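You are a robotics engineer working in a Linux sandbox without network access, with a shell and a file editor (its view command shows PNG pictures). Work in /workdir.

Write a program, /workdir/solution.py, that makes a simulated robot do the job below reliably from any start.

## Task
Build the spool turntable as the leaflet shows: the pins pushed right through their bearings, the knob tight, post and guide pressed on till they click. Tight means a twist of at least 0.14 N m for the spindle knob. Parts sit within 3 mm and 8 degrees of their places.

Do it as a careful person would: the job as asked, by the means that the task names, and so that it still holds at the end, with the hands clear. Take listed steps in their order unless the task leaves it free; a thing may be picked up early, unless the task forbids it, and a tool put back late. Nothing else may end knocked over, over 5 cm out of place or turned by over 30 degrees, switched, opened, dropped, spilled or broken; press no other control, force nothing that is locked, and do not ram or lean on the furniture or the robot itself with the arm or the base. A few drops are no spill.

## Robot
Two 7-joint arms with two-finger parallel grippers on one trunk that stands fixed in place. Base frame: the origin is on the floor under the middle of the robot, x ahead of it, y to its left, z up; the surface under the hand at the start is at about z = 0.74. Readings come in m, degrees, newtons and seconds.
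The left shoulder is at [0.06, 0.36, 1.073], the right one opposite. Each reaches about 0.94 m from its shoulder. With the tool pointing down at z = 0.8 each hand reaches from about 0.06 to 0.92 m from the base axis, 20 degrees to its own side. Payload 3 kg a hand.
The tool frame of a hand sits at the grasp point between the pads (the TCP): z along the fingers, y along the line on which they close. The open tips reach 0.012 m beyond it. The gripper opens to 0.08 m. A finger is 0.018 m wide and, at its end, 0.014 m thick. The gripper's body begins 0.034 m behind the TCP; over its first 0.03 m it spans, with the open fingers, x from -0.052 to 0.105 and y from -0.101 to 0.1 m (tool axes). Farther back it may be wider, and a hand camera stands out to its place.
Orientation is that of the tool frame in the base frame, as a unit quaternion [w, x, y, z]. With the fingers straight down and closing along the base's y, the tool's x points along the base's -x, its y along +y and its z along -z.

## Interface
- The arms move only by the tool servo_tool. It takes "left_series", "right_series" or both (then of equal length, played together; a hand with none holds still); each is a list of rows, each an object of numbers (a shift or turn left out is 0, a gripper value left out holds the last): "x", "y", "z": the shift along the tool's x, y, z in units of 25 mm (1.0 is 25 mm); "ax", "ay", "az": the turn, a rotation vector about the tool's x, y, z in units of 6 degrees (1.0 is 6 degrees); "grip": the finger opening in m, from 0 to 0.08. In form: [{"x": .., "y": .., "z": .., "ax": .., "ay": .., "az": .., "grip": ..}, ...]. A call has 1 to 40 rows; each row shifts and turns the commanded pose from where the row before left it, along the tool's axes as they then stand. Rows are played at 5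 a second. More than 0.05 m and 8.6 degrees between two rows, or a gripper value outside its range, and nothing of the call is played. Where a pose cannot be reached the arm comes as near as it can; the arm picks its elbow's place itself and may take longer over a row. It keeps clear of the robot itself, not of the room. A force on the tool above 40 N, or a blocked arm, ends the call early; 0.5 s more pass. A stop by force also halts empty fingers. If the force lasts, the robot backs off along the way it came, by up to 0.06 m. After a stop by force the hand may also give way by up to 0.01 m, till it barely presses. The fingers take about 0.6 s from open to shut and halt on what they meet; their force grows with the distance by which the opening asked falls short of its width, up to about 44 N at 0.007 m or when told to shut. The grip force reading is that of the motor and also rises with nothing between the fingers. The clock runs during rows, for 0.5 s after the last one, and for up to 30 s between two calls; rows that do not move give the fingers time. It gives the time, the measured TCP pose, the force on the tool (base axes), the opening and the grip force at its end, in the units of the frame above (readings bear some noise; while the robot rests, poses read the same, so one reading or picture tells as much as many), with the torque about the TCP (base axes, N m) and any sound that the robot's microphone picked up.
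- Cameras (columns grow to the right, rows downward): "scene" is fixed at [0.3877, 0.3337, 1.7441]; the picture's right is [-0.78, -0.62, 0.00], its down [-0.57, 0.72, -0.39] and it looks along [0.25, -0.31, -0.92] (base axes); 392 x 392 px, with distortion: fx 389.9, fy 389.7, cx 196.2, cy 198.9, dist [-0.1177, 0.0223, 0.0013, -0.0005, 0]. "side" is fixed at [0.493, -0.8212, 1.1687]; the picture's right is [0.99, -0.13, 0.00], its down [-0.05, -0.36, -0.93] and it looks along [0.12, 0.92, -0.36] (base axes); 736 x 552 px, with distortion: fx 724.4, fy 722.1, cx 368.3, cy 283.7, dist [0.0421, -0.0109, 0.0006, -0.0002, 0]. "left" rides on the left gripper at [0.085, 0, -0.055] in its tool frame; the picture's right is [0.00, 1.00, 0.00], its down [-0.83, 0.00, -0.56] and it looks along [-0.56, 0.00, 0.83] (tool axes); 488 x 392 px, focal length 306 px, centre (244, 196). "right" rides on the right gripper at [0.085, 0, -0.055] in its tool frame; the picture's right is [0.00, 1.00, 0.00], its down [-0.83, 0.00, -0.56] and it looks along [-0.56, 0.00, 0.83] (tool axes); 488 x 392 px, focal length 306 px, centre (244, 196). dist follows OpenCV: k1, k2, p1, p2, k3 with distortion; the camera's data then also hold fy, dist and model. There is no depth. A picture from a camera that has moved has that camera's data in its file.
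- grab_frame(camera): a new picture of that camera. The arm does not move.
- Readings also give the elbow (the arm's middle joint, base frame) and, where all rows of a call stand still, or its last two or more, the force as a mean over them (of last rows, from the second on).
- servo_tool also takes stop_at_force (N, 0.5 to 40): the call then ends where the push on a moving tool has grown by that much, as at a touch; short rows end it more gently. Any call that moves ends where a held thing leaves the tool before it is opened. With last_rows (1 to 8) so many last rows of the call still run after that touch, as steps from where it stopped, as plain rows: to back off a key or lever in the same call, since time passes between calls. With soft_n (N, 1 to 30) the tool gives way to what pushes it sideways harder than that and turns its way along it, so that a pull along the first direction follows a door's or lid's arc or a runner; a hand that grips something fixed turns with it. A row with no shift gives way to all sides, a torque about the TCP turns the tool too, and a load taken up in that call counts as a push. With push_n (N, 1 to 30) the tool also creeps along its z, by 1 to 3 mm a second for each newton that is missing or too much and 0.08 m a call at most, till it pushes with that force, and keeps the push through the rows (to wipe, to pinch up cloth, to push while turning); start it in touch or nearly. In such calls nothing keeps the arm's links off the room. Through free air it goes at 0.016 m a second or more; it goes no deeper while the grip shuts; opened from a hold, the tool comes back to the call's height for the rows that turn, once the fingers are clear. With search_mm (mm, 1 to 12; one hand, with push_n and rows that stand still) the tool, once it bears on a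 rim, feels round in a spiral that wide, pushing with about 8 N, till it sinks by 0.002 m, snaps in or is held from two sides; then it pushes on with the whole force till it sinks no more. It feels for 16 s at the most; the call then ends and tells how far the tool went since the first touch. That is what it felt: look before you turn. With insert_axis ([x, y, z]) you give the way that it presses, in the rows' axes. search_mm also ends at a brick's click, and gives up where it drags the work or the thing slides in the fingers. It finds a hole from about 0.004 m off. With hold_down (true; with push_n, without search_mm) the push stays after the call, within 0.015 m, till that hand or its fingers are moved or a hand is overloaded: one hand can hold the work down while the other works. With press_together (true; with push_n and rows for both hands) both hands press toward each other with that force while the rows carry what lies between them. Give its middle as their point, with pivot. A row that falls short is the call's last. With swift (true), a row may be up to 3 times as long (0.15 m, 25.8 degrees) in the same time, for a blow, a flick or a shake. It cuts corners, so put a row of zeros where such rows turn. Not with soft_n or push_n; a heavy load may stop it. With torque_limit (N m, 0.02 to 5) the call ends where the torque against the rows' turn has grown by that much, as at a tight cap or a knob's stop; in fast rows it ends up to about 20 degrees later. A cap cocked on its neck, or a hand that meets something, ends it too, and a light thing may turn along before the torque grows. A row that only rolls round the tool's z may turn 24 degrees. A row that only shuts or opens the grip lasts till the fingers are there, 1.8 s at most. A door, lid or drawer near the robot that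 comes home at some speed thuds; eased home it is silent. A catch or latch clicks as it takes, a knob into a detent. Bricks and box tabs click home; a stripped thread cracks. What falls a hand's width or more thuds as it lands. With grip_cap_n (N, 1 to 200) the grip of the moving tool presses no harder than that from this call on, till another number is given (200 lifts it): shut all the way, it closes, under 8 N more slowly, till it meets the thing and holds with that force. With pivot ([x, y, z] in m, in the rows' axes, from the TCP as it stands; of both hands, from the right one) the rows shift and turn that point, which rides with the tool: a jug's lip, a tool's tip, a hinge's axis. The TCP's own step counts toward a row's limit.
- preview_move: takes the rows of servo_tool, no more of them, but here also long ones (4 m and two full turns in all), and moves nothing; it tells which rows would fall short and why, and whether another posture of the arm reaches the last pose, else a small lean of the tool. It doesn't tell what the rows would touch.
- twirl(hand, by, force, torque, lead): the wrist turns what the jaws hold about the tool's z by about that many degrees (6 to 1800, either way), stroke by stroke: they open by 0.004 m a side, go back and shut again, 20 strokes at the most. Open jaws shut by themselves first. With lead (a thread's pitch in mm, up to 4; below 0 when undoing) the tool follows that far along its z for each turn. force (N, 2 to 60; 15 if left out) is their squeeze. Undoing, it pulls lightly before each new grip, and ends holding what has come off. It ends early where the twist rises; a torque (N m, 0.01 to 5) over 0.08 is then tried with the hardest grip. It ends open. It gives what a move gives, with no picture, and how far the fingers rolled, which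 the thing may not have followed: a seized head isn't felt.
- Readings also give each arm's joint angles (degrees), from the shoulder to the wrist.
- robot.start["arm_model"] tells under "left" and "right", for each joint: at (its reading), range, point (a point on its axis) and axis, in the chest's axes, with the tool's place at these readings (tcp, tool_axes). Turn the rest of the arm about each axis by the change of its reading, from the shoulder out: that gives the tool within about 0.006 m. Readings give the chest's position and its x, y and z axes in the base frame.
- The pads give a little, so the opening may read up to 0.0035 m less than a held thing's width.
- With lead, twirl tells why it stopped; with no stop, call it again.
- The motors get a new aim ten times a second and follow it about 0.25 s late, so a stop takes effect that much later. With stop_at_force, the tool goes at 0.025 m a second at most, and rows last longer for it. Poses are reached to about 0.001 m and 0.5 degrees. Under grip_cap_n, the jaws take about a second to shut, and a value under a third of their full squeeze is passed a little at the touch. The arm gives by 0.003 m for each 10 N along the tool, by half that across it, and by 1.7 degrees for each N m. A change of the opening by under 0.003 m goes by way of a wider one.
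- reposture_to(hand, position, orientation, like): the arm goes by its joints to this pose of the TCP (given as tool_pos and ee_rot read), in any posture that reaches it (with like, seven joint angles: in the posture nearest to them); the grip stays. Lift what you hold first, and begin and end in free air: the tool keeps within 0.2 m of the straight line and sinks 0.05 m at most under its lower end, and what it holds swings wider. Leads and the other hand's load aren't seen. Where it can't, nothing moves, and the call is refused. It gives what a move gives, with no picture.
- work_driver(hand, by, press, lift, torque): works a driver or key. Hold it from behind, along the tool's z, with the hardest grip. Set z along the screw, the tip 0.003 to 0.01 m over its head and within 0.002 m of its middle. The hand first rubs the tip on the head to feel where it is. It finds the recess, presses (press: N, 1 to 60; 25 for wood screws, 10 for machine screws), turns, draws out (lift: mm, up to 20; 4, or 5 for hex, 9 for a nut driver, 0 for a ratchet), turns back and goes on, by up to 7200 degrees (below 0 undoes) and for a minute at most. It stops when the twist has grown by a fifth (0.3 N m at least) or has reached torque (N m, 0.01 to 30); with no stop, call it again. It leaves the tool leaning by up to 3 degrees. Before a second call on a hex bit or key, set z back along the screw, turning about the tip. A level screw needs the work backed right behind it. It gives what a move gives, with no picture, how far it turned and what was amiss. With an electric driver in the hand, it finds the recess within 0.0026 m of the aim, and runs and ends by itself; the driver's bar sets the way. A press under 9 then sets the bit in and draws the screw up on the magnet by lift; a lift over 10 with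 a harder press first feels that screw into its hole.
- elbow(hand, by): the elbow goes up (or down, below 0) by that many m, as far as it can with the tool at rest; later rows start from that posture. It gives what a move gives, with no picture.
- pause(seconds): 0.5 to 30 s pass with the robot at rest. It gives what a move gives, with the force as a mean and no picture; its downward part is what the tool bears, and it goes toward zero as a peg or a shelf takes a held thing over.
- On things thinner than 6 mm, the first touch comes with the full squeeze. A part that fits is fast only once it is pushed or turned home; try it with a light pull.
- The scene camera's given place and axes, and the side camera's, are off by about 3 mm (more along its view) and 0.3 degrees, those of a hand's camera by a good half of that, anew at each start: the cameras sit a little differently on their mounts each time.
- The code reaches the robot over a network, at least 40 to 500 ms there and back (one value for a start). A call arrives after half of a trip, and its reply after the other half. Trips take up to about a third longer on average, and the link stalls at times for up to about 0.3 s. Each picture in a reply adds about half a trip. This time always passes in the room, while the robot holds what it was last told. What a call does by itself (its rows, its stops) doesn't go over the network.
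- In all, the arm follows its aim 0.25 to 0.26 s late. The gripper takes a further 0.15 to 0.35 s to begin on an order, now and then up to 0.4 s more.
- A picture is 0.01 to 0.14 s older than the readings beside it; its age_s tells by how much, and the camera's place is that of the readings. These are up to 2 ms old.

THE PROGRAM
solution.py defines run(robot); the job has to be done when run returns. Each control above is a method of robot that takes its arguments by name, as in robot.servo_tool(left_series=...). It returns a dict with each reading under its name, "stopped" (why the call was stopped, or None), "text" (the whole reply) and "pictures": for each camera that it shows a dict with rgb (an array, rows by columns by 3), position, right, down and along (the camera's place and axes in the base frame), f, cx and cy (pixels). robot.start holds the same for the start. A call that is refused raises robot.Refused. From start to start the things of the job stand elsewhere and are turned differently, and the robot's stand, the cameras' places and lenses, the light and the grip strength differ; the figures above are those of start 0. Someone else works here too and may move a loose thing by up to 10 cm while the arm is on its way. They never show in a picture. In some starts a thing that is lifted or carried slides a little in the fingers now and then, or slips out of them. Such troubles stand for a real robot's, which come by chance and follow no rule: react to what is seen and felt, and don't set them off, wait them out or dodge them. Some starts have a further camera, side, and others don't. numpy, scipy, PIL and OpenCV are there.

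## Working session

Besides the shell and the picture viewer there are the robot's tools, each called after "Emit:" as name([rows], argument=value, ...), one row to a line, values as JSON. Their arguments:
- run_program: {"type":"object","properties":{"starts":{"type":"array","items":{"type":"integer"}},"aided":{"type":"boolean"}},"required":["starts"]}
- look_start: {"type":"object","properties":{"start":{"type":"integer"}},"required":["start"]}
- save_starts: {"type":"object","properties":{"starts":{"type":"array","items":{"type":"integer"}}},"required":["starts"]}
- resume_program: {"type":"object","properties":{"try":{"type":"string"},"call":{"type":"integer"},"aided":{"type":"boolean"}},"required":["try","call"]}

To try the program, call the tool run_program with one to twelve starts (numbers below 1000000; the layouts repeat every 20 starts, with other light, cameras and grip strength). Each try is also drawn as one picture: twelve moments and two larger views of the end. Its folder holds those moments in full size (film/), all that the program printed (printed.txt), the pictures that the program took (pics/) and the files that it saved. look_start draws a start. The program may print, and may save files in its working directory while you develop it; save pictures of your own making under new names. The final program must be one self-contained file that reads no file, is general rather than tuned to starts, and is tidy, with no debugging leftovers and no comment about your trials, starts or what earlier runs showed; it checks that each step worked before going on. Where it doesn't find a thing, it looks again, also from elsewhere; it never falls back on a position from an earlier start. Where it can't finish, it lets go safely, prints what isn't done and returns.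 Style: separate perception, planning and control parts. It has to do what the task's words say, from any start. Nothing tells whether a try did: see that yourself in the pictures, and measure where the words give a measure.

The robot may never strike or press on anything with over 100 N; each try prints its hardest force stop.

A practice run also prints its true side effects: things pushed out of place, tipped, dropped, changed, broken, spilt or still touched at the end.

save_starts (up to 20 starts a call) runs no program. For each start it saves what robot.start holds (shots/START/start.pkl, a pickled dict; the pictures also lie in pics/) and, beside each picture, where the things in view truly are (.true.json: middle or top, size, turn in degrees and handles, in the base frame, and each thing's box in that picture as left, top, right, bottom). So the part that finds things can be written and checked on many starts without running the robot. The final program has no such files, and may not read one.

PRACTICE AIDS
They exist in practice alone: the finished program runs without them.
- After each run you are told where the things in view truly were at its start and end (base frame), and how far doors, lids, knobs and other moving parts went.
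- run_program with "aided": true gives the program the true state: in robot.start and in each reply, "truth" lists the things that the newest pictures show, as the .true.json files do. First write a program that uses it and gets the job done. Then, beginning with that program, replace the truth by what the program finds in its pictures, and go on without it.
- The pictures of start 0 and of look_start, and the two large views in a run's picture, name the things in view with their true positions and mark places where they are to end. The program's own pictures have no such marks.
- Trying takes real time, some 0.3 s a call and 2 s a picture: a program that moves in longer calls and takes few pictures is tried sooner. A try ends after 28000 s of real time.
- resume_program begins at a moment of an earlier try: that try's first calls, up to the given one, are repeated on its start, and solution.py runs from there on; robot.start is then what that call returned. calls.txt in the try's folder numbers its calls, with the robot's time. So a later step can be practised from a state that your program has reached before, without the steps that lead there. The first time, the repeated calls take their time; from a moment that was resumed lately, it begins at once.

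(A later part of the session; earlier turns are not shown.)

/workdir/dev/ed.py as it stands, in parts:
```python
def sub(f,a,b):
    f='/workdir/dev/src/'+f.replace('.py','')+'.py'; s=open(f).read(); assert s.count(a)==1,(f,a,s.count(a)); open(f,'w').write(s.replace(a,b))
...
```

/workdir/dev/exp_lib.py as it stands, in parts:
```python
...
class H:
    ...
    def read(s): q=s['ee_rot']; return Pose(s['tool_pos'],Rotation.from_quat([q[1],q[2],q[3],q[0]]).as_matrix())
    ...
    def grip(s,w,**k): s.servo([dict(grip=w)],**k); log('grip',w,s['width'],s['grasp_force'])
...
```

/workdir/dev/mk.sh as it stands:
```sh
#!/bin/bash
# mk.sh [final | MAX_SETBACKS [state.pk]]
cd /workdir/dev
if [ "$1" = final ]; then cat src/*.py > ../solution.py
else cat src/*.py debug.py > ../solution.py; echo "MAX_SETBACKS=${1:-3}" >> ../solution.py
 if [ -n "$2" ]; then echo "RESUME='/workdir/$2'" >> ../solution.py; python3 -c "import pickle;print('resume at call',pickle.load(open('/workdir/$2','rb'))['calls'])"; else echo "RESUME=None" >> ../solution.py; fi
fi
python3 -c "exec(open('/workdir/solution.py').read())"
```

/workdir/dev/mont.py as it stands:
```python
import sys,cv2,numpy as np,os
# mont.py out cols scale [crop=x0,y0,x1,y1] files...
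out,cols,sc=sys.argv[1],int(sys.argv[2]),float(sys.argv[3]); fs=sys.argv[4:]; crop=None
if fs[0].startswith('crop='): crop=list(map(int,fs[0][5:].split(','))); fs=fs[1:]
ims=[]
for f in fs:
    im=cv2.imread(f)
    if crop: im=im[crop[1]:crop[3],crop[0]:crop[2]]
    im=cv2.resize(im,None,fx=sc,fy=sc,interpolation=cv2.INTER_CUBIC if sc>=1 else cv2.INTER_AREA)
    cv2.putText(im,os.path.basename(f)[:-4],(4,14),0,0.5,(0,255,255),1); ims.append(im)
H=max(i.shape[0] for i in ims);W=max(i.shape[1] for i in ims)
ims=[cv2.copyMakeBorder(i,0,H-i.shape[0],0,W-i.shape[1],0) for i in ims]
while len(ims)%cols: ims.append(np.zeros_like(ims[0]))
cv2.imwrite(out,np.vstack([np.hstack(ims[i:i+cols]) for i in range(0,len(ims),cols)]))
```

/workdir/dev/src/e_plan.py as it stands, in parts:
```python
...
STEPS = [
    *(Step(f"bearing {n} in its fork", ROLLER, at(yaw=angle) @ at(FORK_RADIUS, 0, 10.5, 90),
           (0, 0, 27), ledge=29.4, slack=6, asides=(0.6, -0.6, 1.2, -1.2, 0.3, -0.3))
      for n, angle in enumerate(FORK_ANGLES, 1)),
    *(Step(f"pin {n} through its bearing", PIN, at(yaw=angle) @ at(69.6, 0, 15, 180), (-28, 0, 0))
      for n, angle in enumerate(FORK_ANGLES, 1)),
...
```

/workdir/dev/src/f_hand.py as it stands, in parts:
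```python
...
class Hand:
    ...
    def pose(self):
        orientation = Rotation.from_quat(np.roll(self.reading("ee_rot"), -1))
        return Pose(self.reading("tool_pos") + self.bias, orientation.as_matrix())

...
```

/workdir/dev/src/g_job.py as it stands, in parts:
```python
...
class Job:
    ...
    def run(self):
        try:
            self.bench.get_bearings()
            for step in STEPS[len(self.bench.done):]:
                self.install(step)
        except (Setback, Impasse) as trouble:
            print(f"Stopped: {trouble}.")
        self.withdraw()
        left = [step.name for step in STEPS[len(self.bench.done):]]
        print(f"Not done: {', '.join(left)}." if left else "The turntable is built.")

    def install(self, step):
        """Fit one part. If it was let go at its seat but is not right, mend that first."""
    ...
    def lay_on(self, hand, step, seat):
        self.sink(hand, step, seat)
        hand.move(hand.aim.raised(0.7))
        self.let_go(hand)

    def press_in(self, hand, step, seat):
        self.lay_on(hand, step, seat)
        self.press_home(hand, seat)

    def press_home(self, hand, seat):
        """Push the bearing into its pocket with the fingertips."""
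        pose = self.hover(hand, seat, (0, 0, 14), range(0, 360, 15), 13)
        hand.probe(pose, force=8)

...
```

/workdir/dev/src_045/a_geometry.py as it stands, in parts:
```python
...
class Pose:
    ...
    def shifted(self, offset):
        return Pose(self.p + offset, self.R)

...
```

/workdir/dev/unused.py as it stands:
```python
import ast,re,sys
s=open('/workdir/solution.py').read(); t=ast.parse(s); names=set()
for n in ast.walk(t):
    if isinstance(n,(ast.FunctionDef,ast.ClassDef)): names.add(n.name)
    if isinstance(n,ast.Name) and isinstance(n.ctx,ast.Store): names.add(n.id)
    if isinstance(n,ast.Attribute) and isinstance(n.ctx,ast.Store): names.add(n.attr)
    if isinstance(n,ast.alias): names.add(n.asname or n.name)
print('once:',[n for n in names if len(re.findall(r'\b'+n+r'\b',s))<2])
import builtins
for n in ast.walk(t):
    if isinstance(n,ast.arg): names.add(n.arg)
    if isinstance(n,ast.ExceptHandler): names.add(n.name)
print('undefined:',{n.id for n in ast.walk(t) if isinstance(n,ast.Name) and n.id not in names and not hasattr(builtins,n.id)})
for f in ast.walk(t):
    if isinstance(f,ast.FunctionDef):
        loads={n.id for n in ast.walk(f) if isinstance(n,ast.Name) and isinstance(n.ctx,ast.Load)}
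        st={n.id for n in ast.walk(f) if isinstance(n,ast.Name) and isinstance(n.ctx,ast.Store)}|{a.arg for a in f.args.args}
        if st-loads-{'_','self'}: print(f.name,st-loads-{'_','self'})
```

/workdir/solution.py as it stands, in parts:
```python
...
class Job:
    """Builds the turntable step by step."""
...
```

```bash
cd /workdir && grep -h -A3 "contorted" runs/049*/log.txt | cut -c1-200; cat > /tmp/e.py <<'EOF'
exec(open('dev/ed.py').read())
sub('g_job.py','''        self.lay_on(hand, step, seat)
        self.press_home(hand, seat)
''','''        grip = hand.load.grip
        self.lay_on(hand, step, seat)
        self.press_home(hand, seat.shifted((hand.pose(grip.p) - seat.p) * (1, 1, 0)))
''')
sub('g_job.py','''            for step in STEPS[len(self.bench.done):]:
                self.install(step)''','''            for step in STEPS:
                self.install(step)''')
EOF
cat dev/ed.py
```

```text
91   contorted site [121.5, -42.4, -138.5, 105.2, -37.5, 46.9, 90.9]
92   . r move<recover_posture 2   [ 658.9 -586.1  894.2]|-89 F [ 0.9 -0.6  0. ] Tz 0.02 w 79.9 0 t 217 
93   reposture site [-12.4, -36.6, -16.7, 156.2, -11.3, 59.6, -20.1] None
94   . r move<travel 15   [ 500.9 -588.6  843.4]|-89 F [0.  0.2 0.5] Tz 0.03 w 79.9 0 t 226 
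def sub(f,a,b):
    f='/workdir/dev/src/'+f.replace('.py','')+'.py'; s=open(f).read(); assert s.count(a)==1,(f,a,s.count(a)); open(f,'w').write(s.replace(a,b))
def between(f,a,b,new):
    f='/workdir/dev/src/'+f.replace('.py','')+'.py'; s=open(f).read(); assert s.count(a)==1,(a,s.count(a)); i=s.index(a); j=s.index(b,i+1) if b else len(s); open(f,'w').write(s[:i]+new+s[j:])
```

```bash
cd /workdir && python3 /tmp/e.py && cat >> dev/debug.py <<'EOF'
_inst=Job.install
Job.install=lambda j,s: None if s in j.bench.done else _inst(j,s)
EOF
dev/mk.sh final && python3 dev/unused.py; awk 'length>100' solution.py; wc -l solution.py; grep -n "open(\|pickle\|imwrite\|truth" solution.py; rm -rf dev/src_050; cp -r dev/src dev/src_050; md5sum solution.py
```

```text
once: ['__call__', '__matmul__']
undefined: set()
edges {'eye'}
edges {'eye'}
blocks {'grow', 'direction'}
1932 solution.py
a2da6afa2030017bd78bff8fff40a236  solution.py
```

Emit:
run_program(starts=[80,81,82,83,84,85,86,87,88,89])

```text
start 80: the program ran to its end; ended at 854 s after 462 calls; force stops 0; side effects: none; picture: runs/050_start80/film.png
truly, at the start (base frame, m): turntable base middle [0.593, 0.033, 0.772], turned 12.0 degrees; ball bearing middle [0.706, 0.4, 0.757], turned 0.0 degrees; axle pin middle [0.616, 0.4, 0.753], turned -180.0 degrees; ball bearing middle [0.706, 0.345, 0.757], turned 0.0 degrees; axle pin middle [0.616, 0.345, 0.753], turned -180.0 degrees; ball bearing middle [0.706, 0.29, 0.757], turned 0.0 degrees; axle pin middle [0.616, 0.29, 0.753], turned -180.0 degrees; spool platter middle [0.682, -0.244, 0.756], turned -79.0 degrees; ball bearing middle [0.672, 0.246, 0.749], turned 132.0 degrees; spool collar middle [0.802, -0.148, 0.747], turned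 106.0 degrees; spindle knob middle [0.512, -0.15, 0.746], turned -130.0 degrees; guide post middle [0.708, 0.205, 0.777], turned -90.0 degrees; filament guide middle [0.585, 0.177, 0.762], turned -4.0 degrees; bearing tray middle [0.648, 0.3, 0.748], turned -90.0 degrees; platter tray middle [0.69, -0.289, 0.746], turned -79.0 degrees
truly, at the end (base frame, m): turntable base middle [0.593, 0.035, 0.772], turned 18.0 degrees; ball bearing middle [0.603, -0.009, 0.761], turned 48.0 degrees; axle pin middle [0.576, 0.084, 0.762], turned -12.0 degrees; ball bearing middle [0.514, 0.01, 0.761], turned -72.0 degrees; axle pin middle [0.609, -0.014, 0.762], turned 48.0 degrees; ball bearing middle [0.575, 0.077, 0.761], turned -12.0 degrees; axle pin middle [0.508, 0.008, 0.762], turned -72.0 degrees; spool platter middle [0.564, 0.026, 0.782], turned -103.0 degrees; ball bearing middle [0.564, 0.026, 0.79], turned -165.0 degrees; spool collar middle [0.564, 0.026, 0.784], turned 124.0 degrees; spindle knob middle [0.564, 0.026, 0.801], turned 101.0 degrees; guide post middle [0.68, 0.064, 0.78], turned -131.0 degrees; filament guide middle [0.68, 0.064, 0.815], turned 18.0 degrees; printed pulley middle [0.548, -0.68, 0.753], turned -90.0 degrees; printed cube middle [0.548, -0.77, 0.757], turned -82.0 degrees; green wiping cloth middle [0.606, 0.732, 0.763], its own corners [[0.566, 0.837, 0.742], [0.571, 0.75, 0.741], [0.67, 0.653, 0.741], [0.578, 0.778, 0.764]], 18% lying open
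The turntable is built.

start 81: the program ran to its end; ended at 879 s after 500 calls; force stops 0; side effects: none; picture: runs/050_start81/film.png
truly, at the start (base frame, m): turntable base middle [0.572, -0.044, 0.772], turned -89.0 degrees; ball bearing middle [0.556, 0.35, 0.757], turned 0.0 degrees; axle pin middle [0.466, 0.35, 0.753], turned -180.0 degrees; ball bearing middle [0.556, 0.295, 0.757], turned 0.0 degrees; axle pin middle [0.466, 0.295, 0.753], turned -180.0 degrees; ball bearing middle [0.556, 0.24, 0.757], turned 0.0 degrees; axle pin middle [0.466, 0.24, 0.753], turned -180.0 degrees; spool platter middle [0.484, -0.273, 0.756], turned 170.0 degrees; ball bearing middle [0.51, 0.2, 0.749], turned -90.0 degrees; spool collar middle [0.496, -0.432, 0.753], turned 118.0 degrees; spindle knob middle [0.408, -0.399, 0.752], turned -96.0 degrees; guide post middle [0.558, 0.155, 0.777], turned -90.0 degrees; filament guide middle [0.346, 0.124, 0.756], turned -9.0 degrees; bearing tray middle [0.498, 0.25, 0.748], turned -90.0 degrees; turntable leaflet middle [0.796, -0.063, 0.873], turned -84.0 degrees; platter tray middle [0.499, -0.326, 0.746], turned -97.0 degrees
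truly, at the end (base frame, m): turntable base middle [0.546, -0.047, 0.772], turned -83.0 degrees; ball bearing middle [0.59, -0.038, 0.761], turned 67.0 degrees; axle pin middle [0.535, 0.042, 0.762], turned -173.0 degrees; ball bearing middle [0.536, 0.035, 0.761], turned -173.0 degrees; axle pin middle [0.597, -0.041, 0.762], turned 67.0 degrees; ball bearing middle [0.501, -0.048, 0.761], turned -53.0 degrees; axle pin middle [0.494, -0.053, 0.762], turned -53.0 degrees; spool platter middle [0.542, -0.017, 0.782], turned 154.0 degrees; ball bearing middle [0.542, -0.017, 0.79], turned -22.0 degrees; spool collar middle [0.542, -0.017, 0.784], turned -130.0 degrees; spindle knob middle [0.542, -0.017, 0.801], turned 118.0 degrees; guide post middle [0.557, -0.138, 0.78], turned -127.0 degrees; filament guide middle [0.557, -0.138, 0.815], turned 96.0 degrees; printed pulley middle [0.398, -0.73, 0.753], turned -90.0 degrees; cable clip packet middle [0.498, -0.725, 0.753], turned -86.0 degrees; platter tray middle [0.499, -0.326, 0.746], turned -97.0 degrees
The turntable is built.

start 82: the program ran to its end; ended at 918 s after 455 calls; force stops 0; side effects: none; picture: runs/050_start82/film.png
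truly, at the start (base frame, m): turntable base middle [0.6, 0.124, 0.772], turned -92.0 degrees; ball bearing middle [0.655, 0.501, 0.757], turned -6.0 degrees; axle pin middle [0.565, 0.51, 0.753], turned 174.0 degrees; ball bearing middle [0.649, 0.446, 0.757], turned -6.0 degrees; axle pin middle [0.56, 0.456, 0.753], turned 174.0 degrees; ball bearing middle [0.644, 0.391, 0.757], turned -6.0 degrees; axle pin middle [0.554, 0.401, 0.753], turned 174.0 degrees; spool platter middle [0.618, -0.118, 0.756], turned -87.0 degrees; ball bearing middle [0.583, 0.338, 0.749], turned 84.0 degrees; spool collar middle [0.586, -0.405, 0.747], turned -50.0 degrees; spindle knob middle [0.459, -0.063, 0.746], turned -69.0 degrees; guide post middle [0.636, 0.307, 0.777], turned -96.0 degrees; filament guide middle [0.492, 0.181, 0.756], turned -132.0 degrees; bearing tray middle [0.586, 0.407, 0.748], turned -96.0 degrees; platter tray middle [0.62, -0.163, 0.746], turned -87.0 degrees
truly, at the end (base frame, m): turntable base middle [0.602, 0.126, 0.772], turned -86.0 degrees; ball bearing middle [0.557, 0.127, 0.761], turned -56.0 degrees; axle pin middle [0.55, 0.123, 0.762], turned -56.0 degrees; ball bearing middle [0.596, 0.208, 0.761], turned 4.0 degrees; axle pin middle [0.596, 0.216, 0.762], turned 4.0 degrees; ball bearing middle [0.646, 0.133, 0.761], turned 64.0 degrees; axle pin middle [0.653, 0.13, 0.762], turned 64.0 degrees; spool platter middle [0.6, 0.156, 0.782], turned -87.0 degrees; ball bearing middle [0.6, 0.156, 0.79], turned 159.0 degrees; spool collar middle [0.6, 0.156, 0.784], turned 29.0 degrees; spindle knob middle [0.6, 0.156, 0.801], turned -4.0 degrees; guide post middle [0.608, 0.034, 0.78], turned -137.0 degrees; filament guide middle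 [0.608, 0.034, 0.815], turned -86.0 degrees; printed pulley middle [0.498, -0.58, 0.753], turned -90.0 degrees; printed cube middle [0.498, -0.67, 0.757], turned -82.0 degrees; cable clip packet middle [0.598, -0.575, 0.753], turned -86.0 degrees
The turntable is built.

start 83: the program ran to its end; ended at 806 s after 462 calls; force stops 0; side effects: none; picture: runs/050_start83/film.png
truly, at the start (base frame, m): turntable base middle [0.535, 0.011, 0.772], turned 29.0 degrees; ball bearing middle [0.539, 0.398, 0.757], turned -6.0 degrees; axle pin middle [0.449, 0.407, 0.753], turned 174.0 degrees; ball bearing middle [0.533, 0.344, 0.757], turned -6.0 degrees; axle pin middle [0.444, 0.352, 0.753], turned 174.0 degrees; ball bearing middle [0.528, 0.289, 0.757], turned -6.0 degrees; axle pin middle [0.439, 0.298, 0.753], turned 174.0 degrees; spool platter middle [0.498, -0.235, 0.756], turned -90.0 degrees; ball bearing middle [0.478, 0.254, 0.749], turned -96.0 degrees; spool collar middle [0.508, -0.394, 0.753], turned 178.0 degrees; spindle knob middle [0.363, -0.287, 0.746], turned 21.0 degrees; guide post middle [0.521, 0.204, 0.777], turned -96.0 degrees; filament guide middle [0.426, 0.179, 0.762], turned 160.0 degrees; bearing tray middle [0.471, 0.305, 0.748], turned -96.0 degrees; turntable leaflet middle [0.835, 0.098, 0.873], turned -85.0 degrees; platter tray middle [0.498, -0.28, 0.746], turned -90.0 degrees
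truly, at the end (base frame, m): turntable base middle [0.532, 0.003, 0.772], turned 39.0 degrees; ball bearing middle [0.501, 0.035, 0.761], turned 9.0 degrees; axle pin middle [0.5, 0.042, 0.762], turned -171.0 degrees; ball bearing middle [0.468, -0.049, 0.761], turned -51.0 degrees; axle pin middle [0.565, -0.038, 0.762], turned -111.0 degrees; ball bearing middle [0.558, -0.035, 0.761], turned -111.0 degrees; axle pin middle [0.463, -0.053, 0.762], turned -51.0 degrees; spool platter middle [0.509, -0.017, 0.782], turned -141.0 degrees; ball bearing middle [0.509, -0.016, 0.79], turned -16.0 degrees; spool collar middle [0.51, -0.017, 0.784], turned -68.0 degrees; spindle knob middle [0.509, -0.016, 0.801], turned -150.0 degrees; guide post middle [0.604, 0.06, 0.78], turned -131.0 degrees; filament guide middle [0.604, 0.06, 0.815], turned -141.0 degrees; printed pulley middle [0.398, -0.68, 0.753], turned -90.0 degrees; cable clip packet middle [0.498, -0.675, 0.753], turned -86.0 degrees; green wiping cloth middle [0.456, 0.732, 0.763], its own corners [[0.417, 0.837, 0.742], [0.421, 0.749, 0.741], [0.521, 0.653, 0.741], [0.428, 0.778, 0.764]], 18% lying open
The turntable is built.

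start 84: the program ran to its end; ended at 909 s after 492 calls; force stops 0; side effects: none; picture: runs/050_start84/film.png
truly, at the start (base frame, m): turntable base middle [0.536, 0.199, 0.772], turned -4.0 degrees; ball bearing middle [0.649, 0.555, 0.757], turned 0.0 degrees; axle pin middle [0.559, 0.554, 0.753], turned -180.0 degrees; ball bearing middle [0.649, 0.5, 0.757], turned 0.0 degrees; axle pin middle [0.559, 0.499, 0.753], turned -180.0 degrees; ball bearing middle [0.649, 0.445, 0.757], turned 0.0 degrees; axle pin middle [0.559, 0.444, 0.753], turned -180.0 degrees; spool platter middle [0.604, -0.035, 0.756], turned -103.0 degrees; ball bearing middle [0.612, 0.398, 0.749], turned -36.0 degrees; spool collar middle [0.77, -0.2, 0.747], turned 69.0 degrees; spindle knob middle [0.559, -0.198, 0.752], turned -83.0 degrees; guide post middle [0.651, 0.36, 0.777], turned -90.0 degrees; filament guide middle [0.579, 0.354, 0.762], turned 77.0 degrees; bearing tray middle [0.591, 0.454, 0.748], turned -90.0 degrees; platter tray middle [0.594, -0.079, 0.746], turned -103.0 degrees; turntable leaflet middle [0.895, 0.207, 0.873], turned -98.0 degrees
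truly, at the end (base frame, m): turntable base middle [0.531, 0.211, 0.772], turned 6.0 degrees; ball bearing middle [0.523, 0.256, 0.761], turned 156.0 degrees; axle pin middle [0.536, 0.16, 0.762], turned 36.0 degrees; ball bearing middle [0.45, 0.203, 0.761], turned -84.0 degrees; axle pin middle [0.443, 0.202, 0.762], turned -84.0 degrees; ball bearing middle [0.532, 0.166, 0.761], turned 36.0 degrees; axle pin middle [0.526, 0.262, 0.762], turned 156.0 degrees; spool platter middle [0.502, 0.208, 0.782], turned -175.0 degrees; ball bearing middle [0.502, 0.208, 0.79], turned 45.0 degrees; spool collar middle [0.502, 0.208, 0.784], turned 150.0 degrees; spindle knob middle [0.502, 0.208, 0.801], turned 42.0 degrees; guide post middle [0.623, 0.22, 0.78], turned -114.0 degrees; filament guide middle [0.623, 0.22, 0.815], turned 6.0 degrees; printed pulley middle [0.498, -0.53, 0.753], turned -90.0 degrees; printed cube middle [0.498, -0.62, 0.757], turned -82.0 degrees; cable clip packet middle [0.598, -0.525, 0.753], turned -86.0 degrees
truly, parts that move: white carton left top flap turns from 90 (shut) to 0 (open) degrees: 0 at the start, 0 to 0 on the way, 0 at the end
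The turntable is built.

start 85: the program ran to its end; ended at 834 s after 456 calls; force stops 0; side effects: none; picture: runs/050_start85/film.png
truly, at the start (base frame, m): turntable base middle [0.609, 0.021, 0.772], turned 168.0 degrees; ball bearing middle [0.656, 0.4, 0.757], turned 0.0 degrees; axle pin middle [0.566, 0.4, 0.753], turned -180.0 degrees; ball bearing middle [0.656, 0.345, 0.757], turned 0.0 degrees; axle pin middle [0.566, 0.345, 0.753], turned -180.0 degrees; ball bearing middle [0.656, 0.29, 0.757], turned 0.0 degrees; axle pin middle [0.566, 0.29, 0.753], turned -180.0 degrees; spool platter middle [0.612, -0.221, 0.756], turned -95.0 degrees; ball bearing middle [0.61, 0.25, 0.749], turned -90.0 degrees; spool collar middle [0.679, -0.451, 0.747], turned 80.0 degrees; spindle knob middle [0.564, -0.327, 0.752], turned -89.0 degrees; guide post middle [0.658, 0.205, 0.777], turned -90.0 degrees; filament guide middle [0.428, 0.067, 0.756], turned -16.0 degrees; bearing tray middle [0.598, 0.3, 0.748], turned -90.0 degrees; platter tray middle [0.608, -0.266, 0.746], turned -95.0 degrees
truly, at the end (base frame, m): turntable base middle [0.611, 0.018, 0.772], turned -178.0 degrees; ball bearing middle [0.613, 0.064, 0.761], turned -148.0 degrees; axle pin middle [0.613, -0.033, 0.762], turned -28.0 degrees; ball bearing middle [0.693, 0.022, 0.761], turned -88.0 degrees; axle pin middle [0.701, 0.022, 0.762], turned -88.0 degrees; ball bearing middle [0.617, -0.026, 0.761], turned -28.0 degrees; axle pin middle [0.609, 0.07, 0.762], turned -148.0 degrees; spool platter middle [0.641, 0.02, 0.782], turned -59.0 degrees; ball bearing middle [0.641, 0.02, 0.79], turned -11.0 degrees; spool collar middle [0.641, 0.02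, 0.784], turned 173.0 degrees; spindle knob middle [0.641, 0.02, 0.801], turned 110.0 degrees; guide post middle [0.519, 0.015, 0.78], turned -118.0 degrees; filament guide middle [0.519, 0.015, 0.815], turned 2.0 degrees; printed pulley middle [0.498, -0.68, 0.753], turned -90.0 degrees; printed cube middle [0.498, -0.77, 0.757], turned -82.0 degrees; cable clip packet middle [0.598, -0.675, 0.753], turned -86.0 degrees
The turntable is built.

start 86: the program ran to its end; ended at 1139 s after 616 calls; force stops 1, the hardest at 40 N; side effects: none; picture: runs/050_start86/film.png
truly, at the start (base frame, m): turntable base middle [0.385, -0.006, 0.772], turned 93.0 degrees; ball bearing middle [0.499, 0.405, 0.757], turned 2.0 degrees; axle pin middle [0.409, 0.402, 0.753], turned -178.0 degrees; ball bearing middle [0.501, 0.35, 0.757], turned 2.0 degrees; axle pin middle [0.411, 0.347, 0.753], turned -178.0 degrees; ball bearing middle [0.503, 0.295, 0.757], turned 2.0 degrees; axle pin middle [0.413, 0.292, 0.753], turned -178.0 degrees; spool platter middle [0.448, -0.235, 0.756], turned -90.0 degrees; ball bearing middle [0.442, 0.227, 0.749], turned -165.0 degrees; spool collar middle [0.38, -0.451, 0.747], turned 140.0 degrees; spindle knob middle [0.49, -0.362, 0.752], turned -155.0 degrees; guide post middle [0.507, 0.21, 0.777], turned -88.0 degrees; filament guide middle [0.427, 0.171, 0.762], turned 16.0 degrees; turntable leaflet middle [0.731, -0.049, 0.873], turned -83.0 degrees; bearing tray middle [0.444, 0.303, 0.748], turned -88.0 degrees; platter tray middle [0.448, -0.28, 0.746], turned -90.0 degrees
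truly, at the end (base frame, m): turntable base middle [0.381, -0.003, 0.772], turned 100.0 degrees; ball bearing middle [0.396, -0.084, 0.761], turned 10.0 degrees; axle pin middle [0.331, -0.012, 0.762], turned -110.0 degrees; ball bearing middle [0.427, 0.001, 0.761], turned -50.0 degrees; axle pin middle [0.397, -0.091, 0.762], turned 10.0 degrees; ball bearing middle [0.338, -0.015, 0.761], turned -110.0 degrees; axle pin middle [0.432, 0.006, 0.762], turned -50.0 degrees; spool platter middle [0.387, -0.032, 0.782], turned -78.0 degrees; ball bearing middle [0.387, -0.032, 0.79], turned 131.0 degrees; spool collar middle [0.387, -0.032, 0.784], turned 94.0 degrees; spindle knob middle [0.387, -0.032, 0.801], turned 91.0 degrees; guide post middle [0.366, 0.088, 0.78], turned -137.0 degrees; filament guide middle [0.366, 0.088, 0.815], turned 100.0 degrees; printed pulley middle [0.348, -0.68, 0.753], turned -90.0 degrees; cable clip packet middle [0.448, -0.675, 0.753], turned -86.0 degrees; green wiping cloth middle [0.406, 0.732, 0.763], its own corners [[0.366, 0.837, 0.742], [0.371, 0.749, 0.741], [0.47, 0.653, 0.741], [0.378, 0.778, 0.764]], 18% lying open
bearing 3 in its fork: stopped in row 8 (left hand): the held thing left the tool; the commanded pose is now the measured one.
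bearing 3 in its fork: stopped in row 16 (left hand): the held thing left the tool; the commanded pose is now the measured one.
platter on the spindle: the platter is no longer where it was seen.
The turntable is built.

start 87: the program ran to its end; ended at 1106 s after 461 calls; force stops 0; side effects: none; picture: runs/050_start87/film.png
truly, at the start (base frame, m): turntable base middle [0.603, -0.025, 0.772], turned -93.0 degrees; ball bearing middle [0.607, 0.35, 0.757], turned 0.0 degrees; axle pin middle [0.517, 0.35, 0.753], turned -180.0 degrees; ball bearing middle [0.607, 0.295, 0.757], turned 0.0 degrees; axle pin middle [0.517, 0.295, 0.753], turned -180.0 degrees; ball bearing middle [0.607, 0.24, 0.757], turned 0.0 degrees; axle pin middle [0.517, 0.24, 0.753], turned -180.0 degrees; spool platter middle [0.606, -0.284, 0.756], turned -86.0 degrees; ball bearing middle [0.549, 0.188, 0.749], turned -22.0 degrees; spool collar middle [0.625, -0.435, 0.753], turned 148.0 degrees; spindle knob middle [0.4, -0.452, 0.746], turned 13.0 degrees; guide post middle [0.608, 0.155, 0.777], turned -90.0 degrees; filament guide middle [0.443, -0.04, 0.756], turned -72.0 degrees; platter tray middle [0.609, -0.328, 0.746], turned -86.0 degrees; bearing tray middle [0.548, 0.25, 0.748], turned -90.0 degrees; turntable leaflet middle [0.857, -0.142, 0.873], turned -87.0 degrees
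truly, at the end (base frame, m): turntable base middle [0.604, -0.021, 0.772], turned -87.0 degrees; ball bearing middle [0.649, -0.015, 0.761], turned -117.0 degrees; axle pin middle [0.599, 0.068, 0.762], turned 3.0 degrees; ball bearing middle [0.6, 0.061, 0.761], turned 3.0 degrees; axle pin middle [0.656, -0.018, 0.762], turned -117.0 degrees; ball bearing middle [0.559, -0.019, 0.761], turned -57.0 degrees; axle pin middle [0.553, -0.023, 0.762], turned 123.0 degrees; spool platter middle [0.602, 0.009, 0.782], turned -147.0 degrees; ball bearing middle [0.603, 0.009, 0.79], turned -51.0 degrees; spool collar middle [0.602, 0.009, 0.784], turned 112.0 degrees; spindle knob middle [0.603, 0.009, 0.801], turned -91.0 degrees; guide post middle [0.609, -0.113, 0.78], turned -133.0 degrees; filament guide middle [0.609, -0.113, 0.815], turned -87.0 degrees; green wiping cloth middle [0.506, 0.682, 0.763], its own corners [[0.467, 0.787, 0.742], [0.471, 0.699, 0.741], [0.571, 0.603, 0.741], [0.478, 0.728, 0.764]], 18% lying open; printed pulley middle [0.448, -0.73, 0.753], turned -90.0 degrees; cable clip packet middle [0.548, -0.725, 0.753], turned -86.0 degrees
platter on the spindle: the platter is no longer where it was seen.
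The turntable is built.

start 88: the program ran to its end; ended at 830 s after 445 calls; force stops 0; side effects: none; picture: runs/050_start88/film.png
truly, at the start (base frame, m): turntable base middle [0.458, 0.105, 0.772], turned 92.0 degrees; ball bearing middle [0.614, 0.486, 0.757], turned -1.0 degrees; axle pin middle [0.524, 0.488, 0.753], turned 179.0 degrees; ball bearing middle [0.613, 0.431, 0.757], turned -1.0 degrees; axle pin middle [0.523, 0.433, 0.753], turned 179.0 degrees; ball bearing middle [0.611, 0.376, 0.757], turned -1.0 degrees; axle pin middle [0.521, 0.378, 0.753], turned 179.0 degrees; spool platter middle [0.548, -0.135, 0.756], turned -90.0 degrees; ball bearing middle [0.564, 0.337, 0.749], turned -91.0 degrees; spool collar middle [0.571, -0.287, 0.753], turned 25.0 degrees; spindle knob middle [0.544, -0.386, 0.746], turned -173.0 degrees; guide post middle [0.611, 0.291, 0.777], turned -91.0 degrees; filament guide middle [0.428, 0.286, 0.756], turned -146.0 degrees; bearing tray middle [0.553, 0.387, 0.748], turned -91.0 degrees; platter tray middle [0.548, -0.18, 0.746], turned -90.0 degrees
truly, at the end (base frame, m): turntable base middle [0.454, 0.105, 0.772], turned 93.0 degrees; ball bearing middle [0.5, 0.103, 0.761], turned 123.0 degrees; axle pin middle [0.506, 0.107, 0.762], turned -57.0 degrees; ball bearing middle [0.409, 0.099, 0.761], turned 63.0 degrees; axle pin middle [0.458, 0.016, 0.762], turned 3.0 degrees; ball bearing middle [0.458, 0.023, 0.761], turned 3.0 degrees; axle pin middle [0.403, 0.102, 0.762], turned -118.0 degrees; spool platter middle [0.456, 0.075, 0.782], turned -86.0 degrees; ball bearing middle [0.456, 0.075, 0.79], turned 179.0 degrees; spool collar middle [0.456, 0.075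, 0.784], turned -47.0 degrees; spindle knob middle [0.455, 0.075, 0.801], turned 82.0 degrees; guide post middle [0.45, 0.197, 0.78], turned -135.0 degrees; filament guide middle [0.45, 0.197, 0.815], turned -87.0 degrees; printed pulley middle [0.448, -0.58, 0.753], turned -90.0 degrees; printed cube middle [0.448, -0.67, 0.757], turned -82.0 degrees; cable clip packet middle [0.548, -0.575, 0.753], turned -86.0 degrees
bearing in the hub: the hub bearing is no longer where it was seen.
The turntable is built.

start 89: the program ran to its end; ended at 941 s after 480 calls; force stops 0; side effects: none; picture: runs/050_start89/film.png
truly, at the start (base frame, m): turntable base middle [0.578, 0.06, 0.772], turned -90.0 degrees; ball bearing middle [0.615, 0.454, 0.757], turned -2.0 degrees; axle pin middle [0.525, 0.458, 0.753], turned 178.0 degrees; ball bearing middle [0.613, 0.4, 0.757], turned -2.0 degrees; axle pin middle [0.523, 0.403, 0.753], turned 178.0 degrees; ball bearing middle [0.611, 0.345, 0.757], turned -2.0 degrees; axle pin middle [0.521, 0.348, 0.753], turned 178.0 degrees; spool platter middle [0.54, -0.173, 0.756], turned -87.0 degrees; ball bearing middle [0.563, 0.306, 0.749], turned -92.0 degrees; spool collar middle [0.528, -0.312, 0.753], turned 70.0 degrees; spindle knob middle [0.498, -0.427, 0.746], turned 179.0 degrees; guide post middle [0.609, 0.26, 0.777], turned -92.0 degrees; filament guide middle [0.505, 0.195, 0.756], turned 113.0 degrees; bearing tray middle [0.553, 0.357, 0.748], turned -92.0 degrees; platter tray middle [0.542, -0.218, 0.746], turned -87.0 degrees; turntable leaflet middle [0.821, 0.165, 0.873], turned -98.0 degrees
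truly, at the end (base frame, m): turntable base middle [0.566, 0.065, 0.772], turned -79.0 degrees; ball bearing middle [0.52, 0.06, 0.761], turned 131.0 degrees; axle pin middle [0.549, 0.153, 0.762], turned -169.0 degrees; ball bearing middle [0.609, 0.077, 0.761], turned 71.0 degrees; axle pin middle [0.616, 0.075, 0.762], turned 71.0 degrees; ball bearing middle [0.551, 0.145, 0.761], turned 11.0 degrees; axle pin middle [0.515, 0.055, 0.762], turned 131.0 degrees; spool platter middle [0.56, 0.094, 0.782], turned -77.0 degrees; ball bearing middle [0.56, 0.094, 0.79], turned -5.0 degrees; spool collar middle [0.56, 0.094, 0.784], turned 171.0 degrees; spindle knob middle [0.56, 0.094, 0.801], turned 92.0 degrees; guide post middle [0.583, -0.026, 0.78], turned -141.0 degrees; filament guide middle [0.583, -0.026, 0.815], turned 101.0 degrees; printed pulley middle [0.448, -0.63, 0.753], turned -90.0 degrees; printed cube middle [0.448, -0.72, 0.757], turned -82.0 degrees; cable clip packet middle [0.548, -0.625, 0.753], turned -86.0 degrees
knob tight on the spindle: the knob is no longer where it was seen.
The turntable is built.
```

```bash
cd /workdir; ls runs/050_start86 runs/050_start86/film; grep -n -i "force\|stop" runs/050_start86/calls.txt | grep -v "as much as was asked" | cut -c1-260 | grep -v "stop_at_force" | head -20; sed -n 1,5p runs/050_start86/calls.txt | cut -c1-300
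```

```text
runs/050_start86:
calls.txt
film
film.png
pics
printed.txt
solution.py

runs/050_start86/film:
00_0s.png
01_36s.png
02_98s.png
03_143s.png
04_204s.png
05_262s.png
06_376s.png
07_470s.png
08_646s.png
09_907s.png
10_1009s.png
11_1139s.png
1 3.0 s servo_tool
2 5.4 s servo_tool
3 5.6 s grab_frame
4 7.7 s servo_tool
5 7.8 s grab_frame
```

View /workdir/runs/050_start86/film.png

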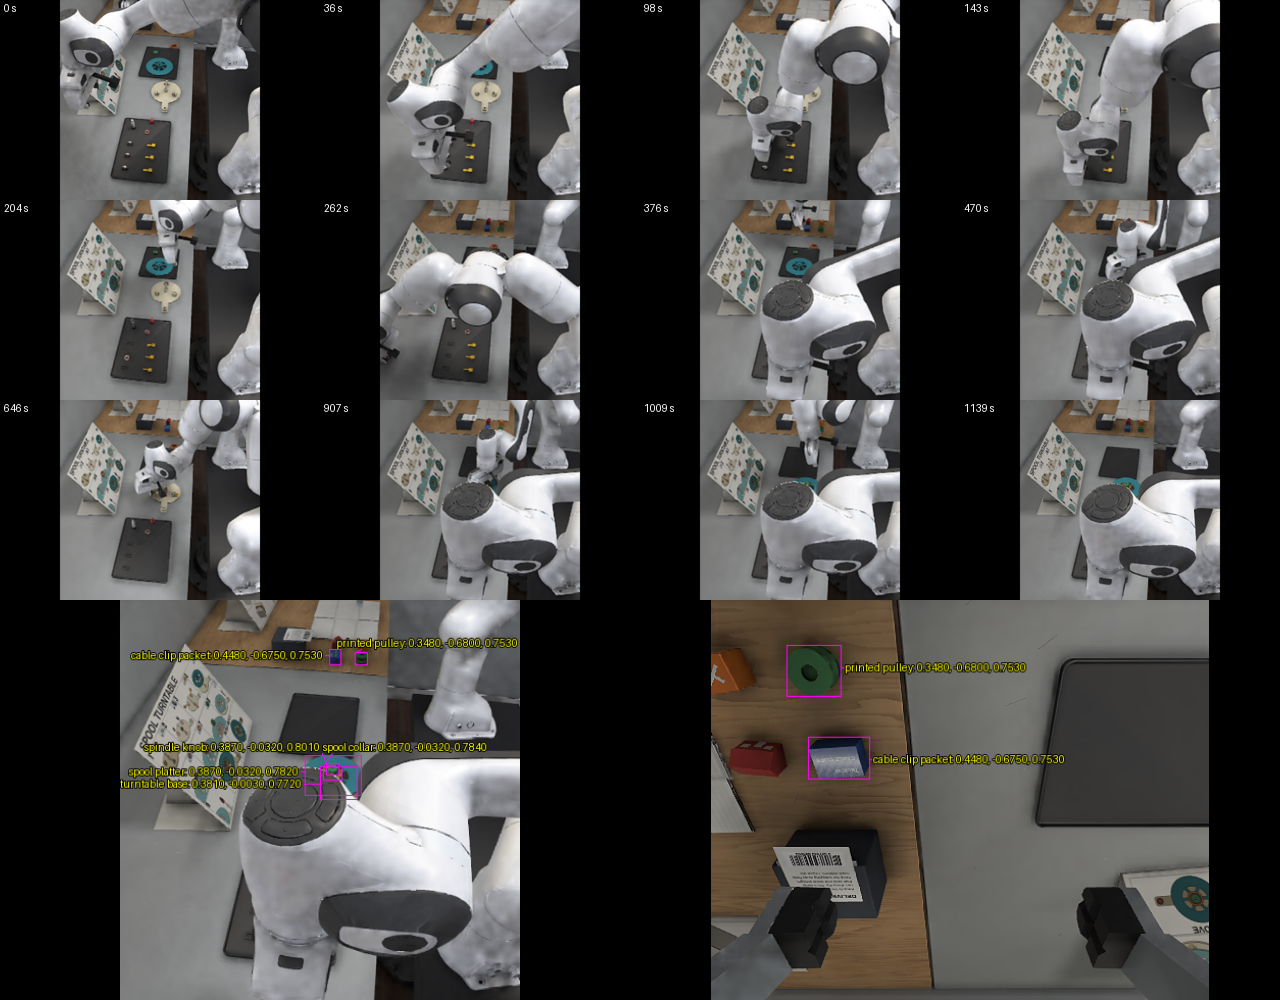

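```bash
cd /workdir && grep -v "servo_tool$\|grab_frame$" runs/050_start86/calls.txt | grep -v "as much as" | cut -c1-200 | head -40; ls runs/050_start86/pics | tail -4; F=""; for s in 80 81 82 83 84 85 86 87 88 89; do F="$F $(ls runs/050_start$s/pics/*.png | tail -1)"; done; echo $F; python3 dev/mont.py v/a.png 4 0.8 $F; md5sum solution.py runs/050_start86/solution.py
```

```text
654_left.json
654_left.png
667_left.json
667_left.png
runs/050_start80/pics/509_left.png runs/050_start81/pics/545_left.png runs/050_start82/pics/502_left.png runs/050_start83/pics/507_left.png runs/050_start84/pics/540_left.png runs/050_start85/pics/502_left.png runs/050_start86/pics/667_left.png runs/050_start87/pics/510_right.png runs/050_start88/pics/489_left.png runs/050_start89/pics/528_left.png
a2da6afa2030017bd78bff8fff40a236  solution.py
a2da6afa2030017bd78bff8fff40a236  runs/050_start86/solution.py
```

View /workdir/v/a.png

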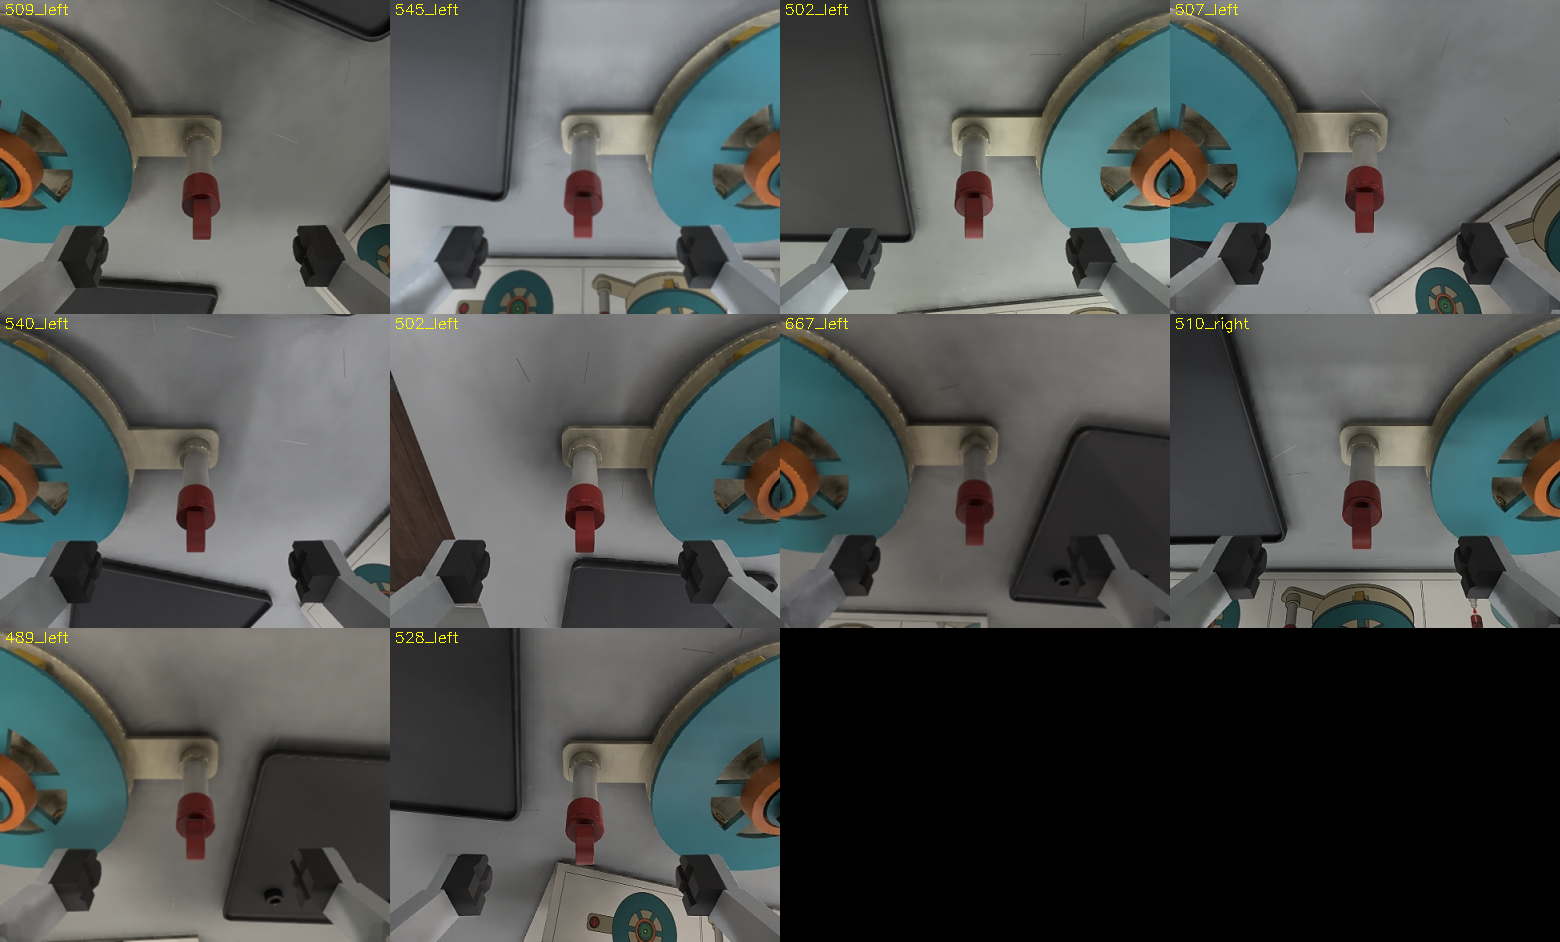

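```bash
cd /workdir && cat > /tmp/m.py <<'EOF'
import numpy as np
D={80:((.564,.026),[(.603,-.009),(.514,.01),(.575,.077)],[(.576,.084),(.609,-.014),(.508,.008)],(.68,.064)),
81:((.542,-.017),[(.59,-.038),(.536,.035),(.501,-.048)],[(.535,.042),(.597,-.041),(.494,-.053)],(.557,-.138)),
82:((.6,.156),[(.557,.127),(.596,.208),(.646,.133)],[(.55,.123),(.596,.216),(.653,.13)],(.608,.034)),
83:((.509,-.0165),[(.501,.035),(.468,-.049),(.558,-.035)],[(.5,.042),(.565,-.038),(.463,-.053)],(.604,.06)),
84:((.502,.208),[(.523,.256),(.45,.203),(.532,.166)],[(.536,.16),(.443,.202),(.526,.262)],(.623,.22)),
85:((.641,.02),[(.613,.064),(.693,.022),(.617,-.026)],[(.613,-.033),(.701,.022),(.609,.07)],(.519,.015)),
86:((.387,-.032),[(.396,-.084),(.427,.001),(.338,-.015)],[(.331,-.012),(.397,-.091),(.432,.006)],(.366,.088)),
87:((.6025,.009),[(.649,-.015),(.6,.061),(.559,-.019)],[(.599,.068),(.656,-.018),(.553,-.023)],(.609,-.113)),
88:((.456,.075),[(.5,.103),(.409,.099),(.458,.023)],[(.506,.107),(.458,.016),(.403,.102)],(.45,.197)),
89:((.56,.094),[(.52,.06),(.609,.077),(.551,.145)],[(.549,.153),(.616,.075),(.515,.055)],(.583,-.026))}
for k,(c,r,p,g) in D.items():
    f=lambda x:(np.linalg.norm(np.array(x)-c,axis=-1)*1000).round(1)
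    print(k,f(r),f(p),f(g))
EOF
python3 /tmp/m.py; cp solution.py dev/final_050.py; dev/mk.sh 100; ls dev; grep -l "break" dev/*.py
```

```text
80 [52.4 52.5 52.2] [59.2 60.2 58.8] 122.1
81 [52.4 52.3 51.4] [59.4 60.  60. ] 121.9
82 [51.9 52.2 51.4] [59.9 60.1 59. ] 122.3
83 [52.1 52.3 52.4] [59.2 60.  58.7] 122.0
84 [52.4 52.2 51.6] [58.8 59.3 59.1] 121.6
85 [52.2 52.  51.9] [59.9 60.  59.4] 122.1
86 [52.8 51.9 51.9] [59.5 59.8 58.9] 121.8
87 [52.3 52.1 51.7] [59.1 59.9 58.9] 122.2
88 [52.2 52.8 52. ] [59.4 59.  59.5] 122.1
89 [52.5 51.9 51.8] [60.  59.1 59.5] 122.2
P_cam.pkl
P_cam2.pkl
P_fing.pkl
P_free.pkl
P_tcp.pkl
a.py
debug.py
ed.py
ev.sh
exp_lib.py
final_050.py
layouts.pkl
lf.sh
lg.sh
lib0.py
lq.sh
lr.sh
m_base.py
m_base2.py
m_fing.py
m_parts.py
meas.py
mk.sh
mont.py
off.py
plot.py
reach.py
src
src_027
src_033
src_041
src_043
src_045
src_050
src_old
t_col.py
t_det.py
t_fall.py
t_held.py
t_margins.py
t_pair.py
t_site.py
t_stuck.py
t_track.py
t_yaw.py
unused.py
x_drop.py
x_over.py
x_res.py
dev/exp_lib.py
dev/final_050.py
dev/lib0.py
dev/m_parts.py
dev/meas.py
```

Emit:
run_program(starts=[86], aided=true)

```text
start 86: the program ran to its end; ended at 853 s after 466 calls; force stops 0; side effects: none; picture: runs/051_start86/film.png
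truly, at the start (base frame, m): turntable base middle [0.385, -0.006, 0.772], turned 93.0 degrees; ball bearing middle [0.499, 0.405, 0.757], turned 2.0 degrees; axle pin middle [0.409, 0.402, 0.753], turned -178.0 degrees; ball bearing middle [0.501, 0.35, 0.757], turned 2.0 degrees; axle pin middle [0.411, 0.347, 0.753], turned -178.0 degrees; ball bearing middle [0.503, 0.295, 0.757], turned 2.0 degrees; axle pin middle [0.413, 0.292, 0.753], turned -178.0 degrees; spool platter middle [0.448, -0.235, 0.756], turned -90.0 degrees; ball bearing middle [0.442, 0.227, 0.749], turned -165.0 degrees; spool collar middle [0.38, -0.451, 0.747], turned 140.0 degrees; spindle knob middle [0.49, -0.362, 0.752], turned -155.0 degrees; guide post middle [0.507, 0.21, 0.777], turned -88.0 degrees; filament guide middle [0.427, 0.171, 0.762], turned 16.0 degrees; turntable leaflet middle [0.731, -0.049, 0.873], turned -83.0 degrees; bearing tray middle [0.444, 0.303, 0.748], turned -88.0 degrees; platter tray middle [0.448, -0.28, 0.746], turned -90.0 degrees
truly, at the end (base frame, m): turntable base middle [0.384, -0.009, 0.772], turned 95.0 degrees; ball bearing middle [0.391, -0.091, 0.761], turned -175.0 degrees; axle pin middle [0.333, -0.014, 0.762], turned 65.0 degrees; ball bearing middle [0.429, -0.01, 0.761], turned -55.0 degrees; axle pin middle [0.391, -0.099, 0.762], turned -175.0 degrees; ball bearing middle [0.34, -0.017, 0.761], turned 65.0 degrees; axle pin middle [0.435, -0.006, 0.762], turned -55.0 degrees; spool platter middle [0.387, -0.039, 0.782], turned -146.0 degrees; ball bearing middle [0.387, -0.039, 0.79], turned 143.0 degrees; spool collar middle [0.387, -0.04, 0.784], turned 85.0 degrees; spindle knob middle [0.387, -0.039, 0.801], turned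 -6.0 degrees; guide post middle [0.377, 0.082, 0.78], turned -129.0 degrees; filament guide middle [0.377, 0.082, 0.815], turned 95.0 degrees; printed pulley middle [0.348, -0.68, 0.753], turned -90.0 degrees; cable clip packet middle [0.448, -0.675, 0.753], turned -86.0 degrees; green wiping cloth middle [0.406, 0.732, 0.763], its own corners [[0.366, 0.837, 0.742], [0.371, 0.749, 0.741], [0.47, 0.653, 0.741], [0.378, 0.778, 0.764]], 18% lying open
The turntable is built.
```

```bash
cd /workdir; grep -H "40 N\|above 40\|force on the tool" runs/04[2-9]*/log.txt runs/051*/log.txt | cut -c1-330 | head -20; tail -1 runs/051_start86/log.txt; grep -n "def .*break\|break" dev/exp_lib.py | head
```

```text
runs/042_start60/log.txt:50   > l bear_down<sink 4 {'push_n': 6, 'search_mm': 3} STOP [582.9  79.7 781.8]|-18 F [-0.4 -0.3  1.5] Tz -0.01 w 7.0 35 t 131 ['the left tool went since the first touch: [0.003, 0.0029, 0.0]', 'stopped in row 4 (left hand): the force on the tool passed its limit at 40 N (the readings are from after the
runs/042_start60/log.txt:80   > l bear_down<sink 4 {'push_n': 6, 'search_mm': 3} STOP [516.4  19.6 781.4]|-79 F [-1.4 -0.1  0.3] Tz 0.01 w 6.8 35 t 184 ['the left tool went since the first touch: [0.0002, -0.0003, -0.0097]', 'stopped in row 4 (left hand): the force on the tool passed its limit at 40 N (the readings are from afte
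runs/042_start61/log.txt:103   > l bear_down<sink 4 {'push_n': 6, 'search_mm': 3} STOP [528.  -35.9 781.5]|-59 F [-0.5 -0.8  1.6] Tz -0.03 w 6.8 20 t 265 ['the left tool went since the first touch: [0.0028, 0.0069, 0.0001]', 'stopped in row 4 (left hand): the force on the tool passed its limit at 40 N (the readings are from afte
runs/042_start61/log.txt:387   > r bear_down<tighten 35 {'push_n': 20, 'torque_limit': 0.26} STOP [544.5 -10.3 807.4]|-143 F [-0.4 -0.8 -0.3] Tz 0.02 w 28.4 20 t 875 ['stopped in row 8 (right hand): the force on the tool passed its limit at 40 N (the readings are from after the stop); the commanded pose is now the measured one']
runs/042_start64/log.txt:79   > l bear_down<sink 4 {'push_n': 6, 'search_mm': 3} STOP [455.  209.3 781.4]|-94 F [0.2 0.  0.2] Tz 0.0 w 6.7 39 t 194 ['the left tool went since the first touch: [-0.0001, 0.0051, 0.0001]', 'stopped in row 4 (left hand): the force on the tool passed its limit at 40 N (the readings are from after the
runs/046_start62/log.txt:63   > l move<travel 14  STOP [797.2 261.4 813.7]|-37 F [-0.3  0.6 -0.2] Tz 0.02 w 18.9 0 t 152 ['stopped in row 14 (left hand): the force on the tool passed its limit at 40 N (the readings are from after the stop); the commanded pose is now the measured one']
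runs/046_start62/log.txt:63 SETBACK stopped in row 14 (left hand): the force on the tool passed its limit at 40 N (the readings are from after the stop); the commanded pose is now the measured one
runs/046_start62/log.txt:81   > l move<travel 14  STOP [800.  262.5 815.6]|-41 F [-0.5  0.2  0.6] Tz 0.0 w 18.9 0 t 192 ['stopped in row 14 (left hand): the force on the tool passed its limit at 40 N (the readings are from after the stop); the commanded pose is now the measured one']
runs/046_start62/log.txt:81 SETBACK stopped in row 14 (left hand): the force on the tool passed its limit at 40 N (the readings are from after the stop); the commanded pose is now the measured one
runs/046_start63/log.txt:65   > r set_opening<grasp 1  STOP [508.5  15.8 761.7]|75 F [0.6 0.5 0.6] Tz 0.0 w 27.5 2 t 179 ['stopped in row 1 (right hand): the force on the tool passed its limit at 40 N (the readings are from after the stop); the commanded pose is now the measured one']
466 END done 12 J [ 78.  39.  59. 173.  46.  78. 177.]
23:            if r['stopped']: break
```

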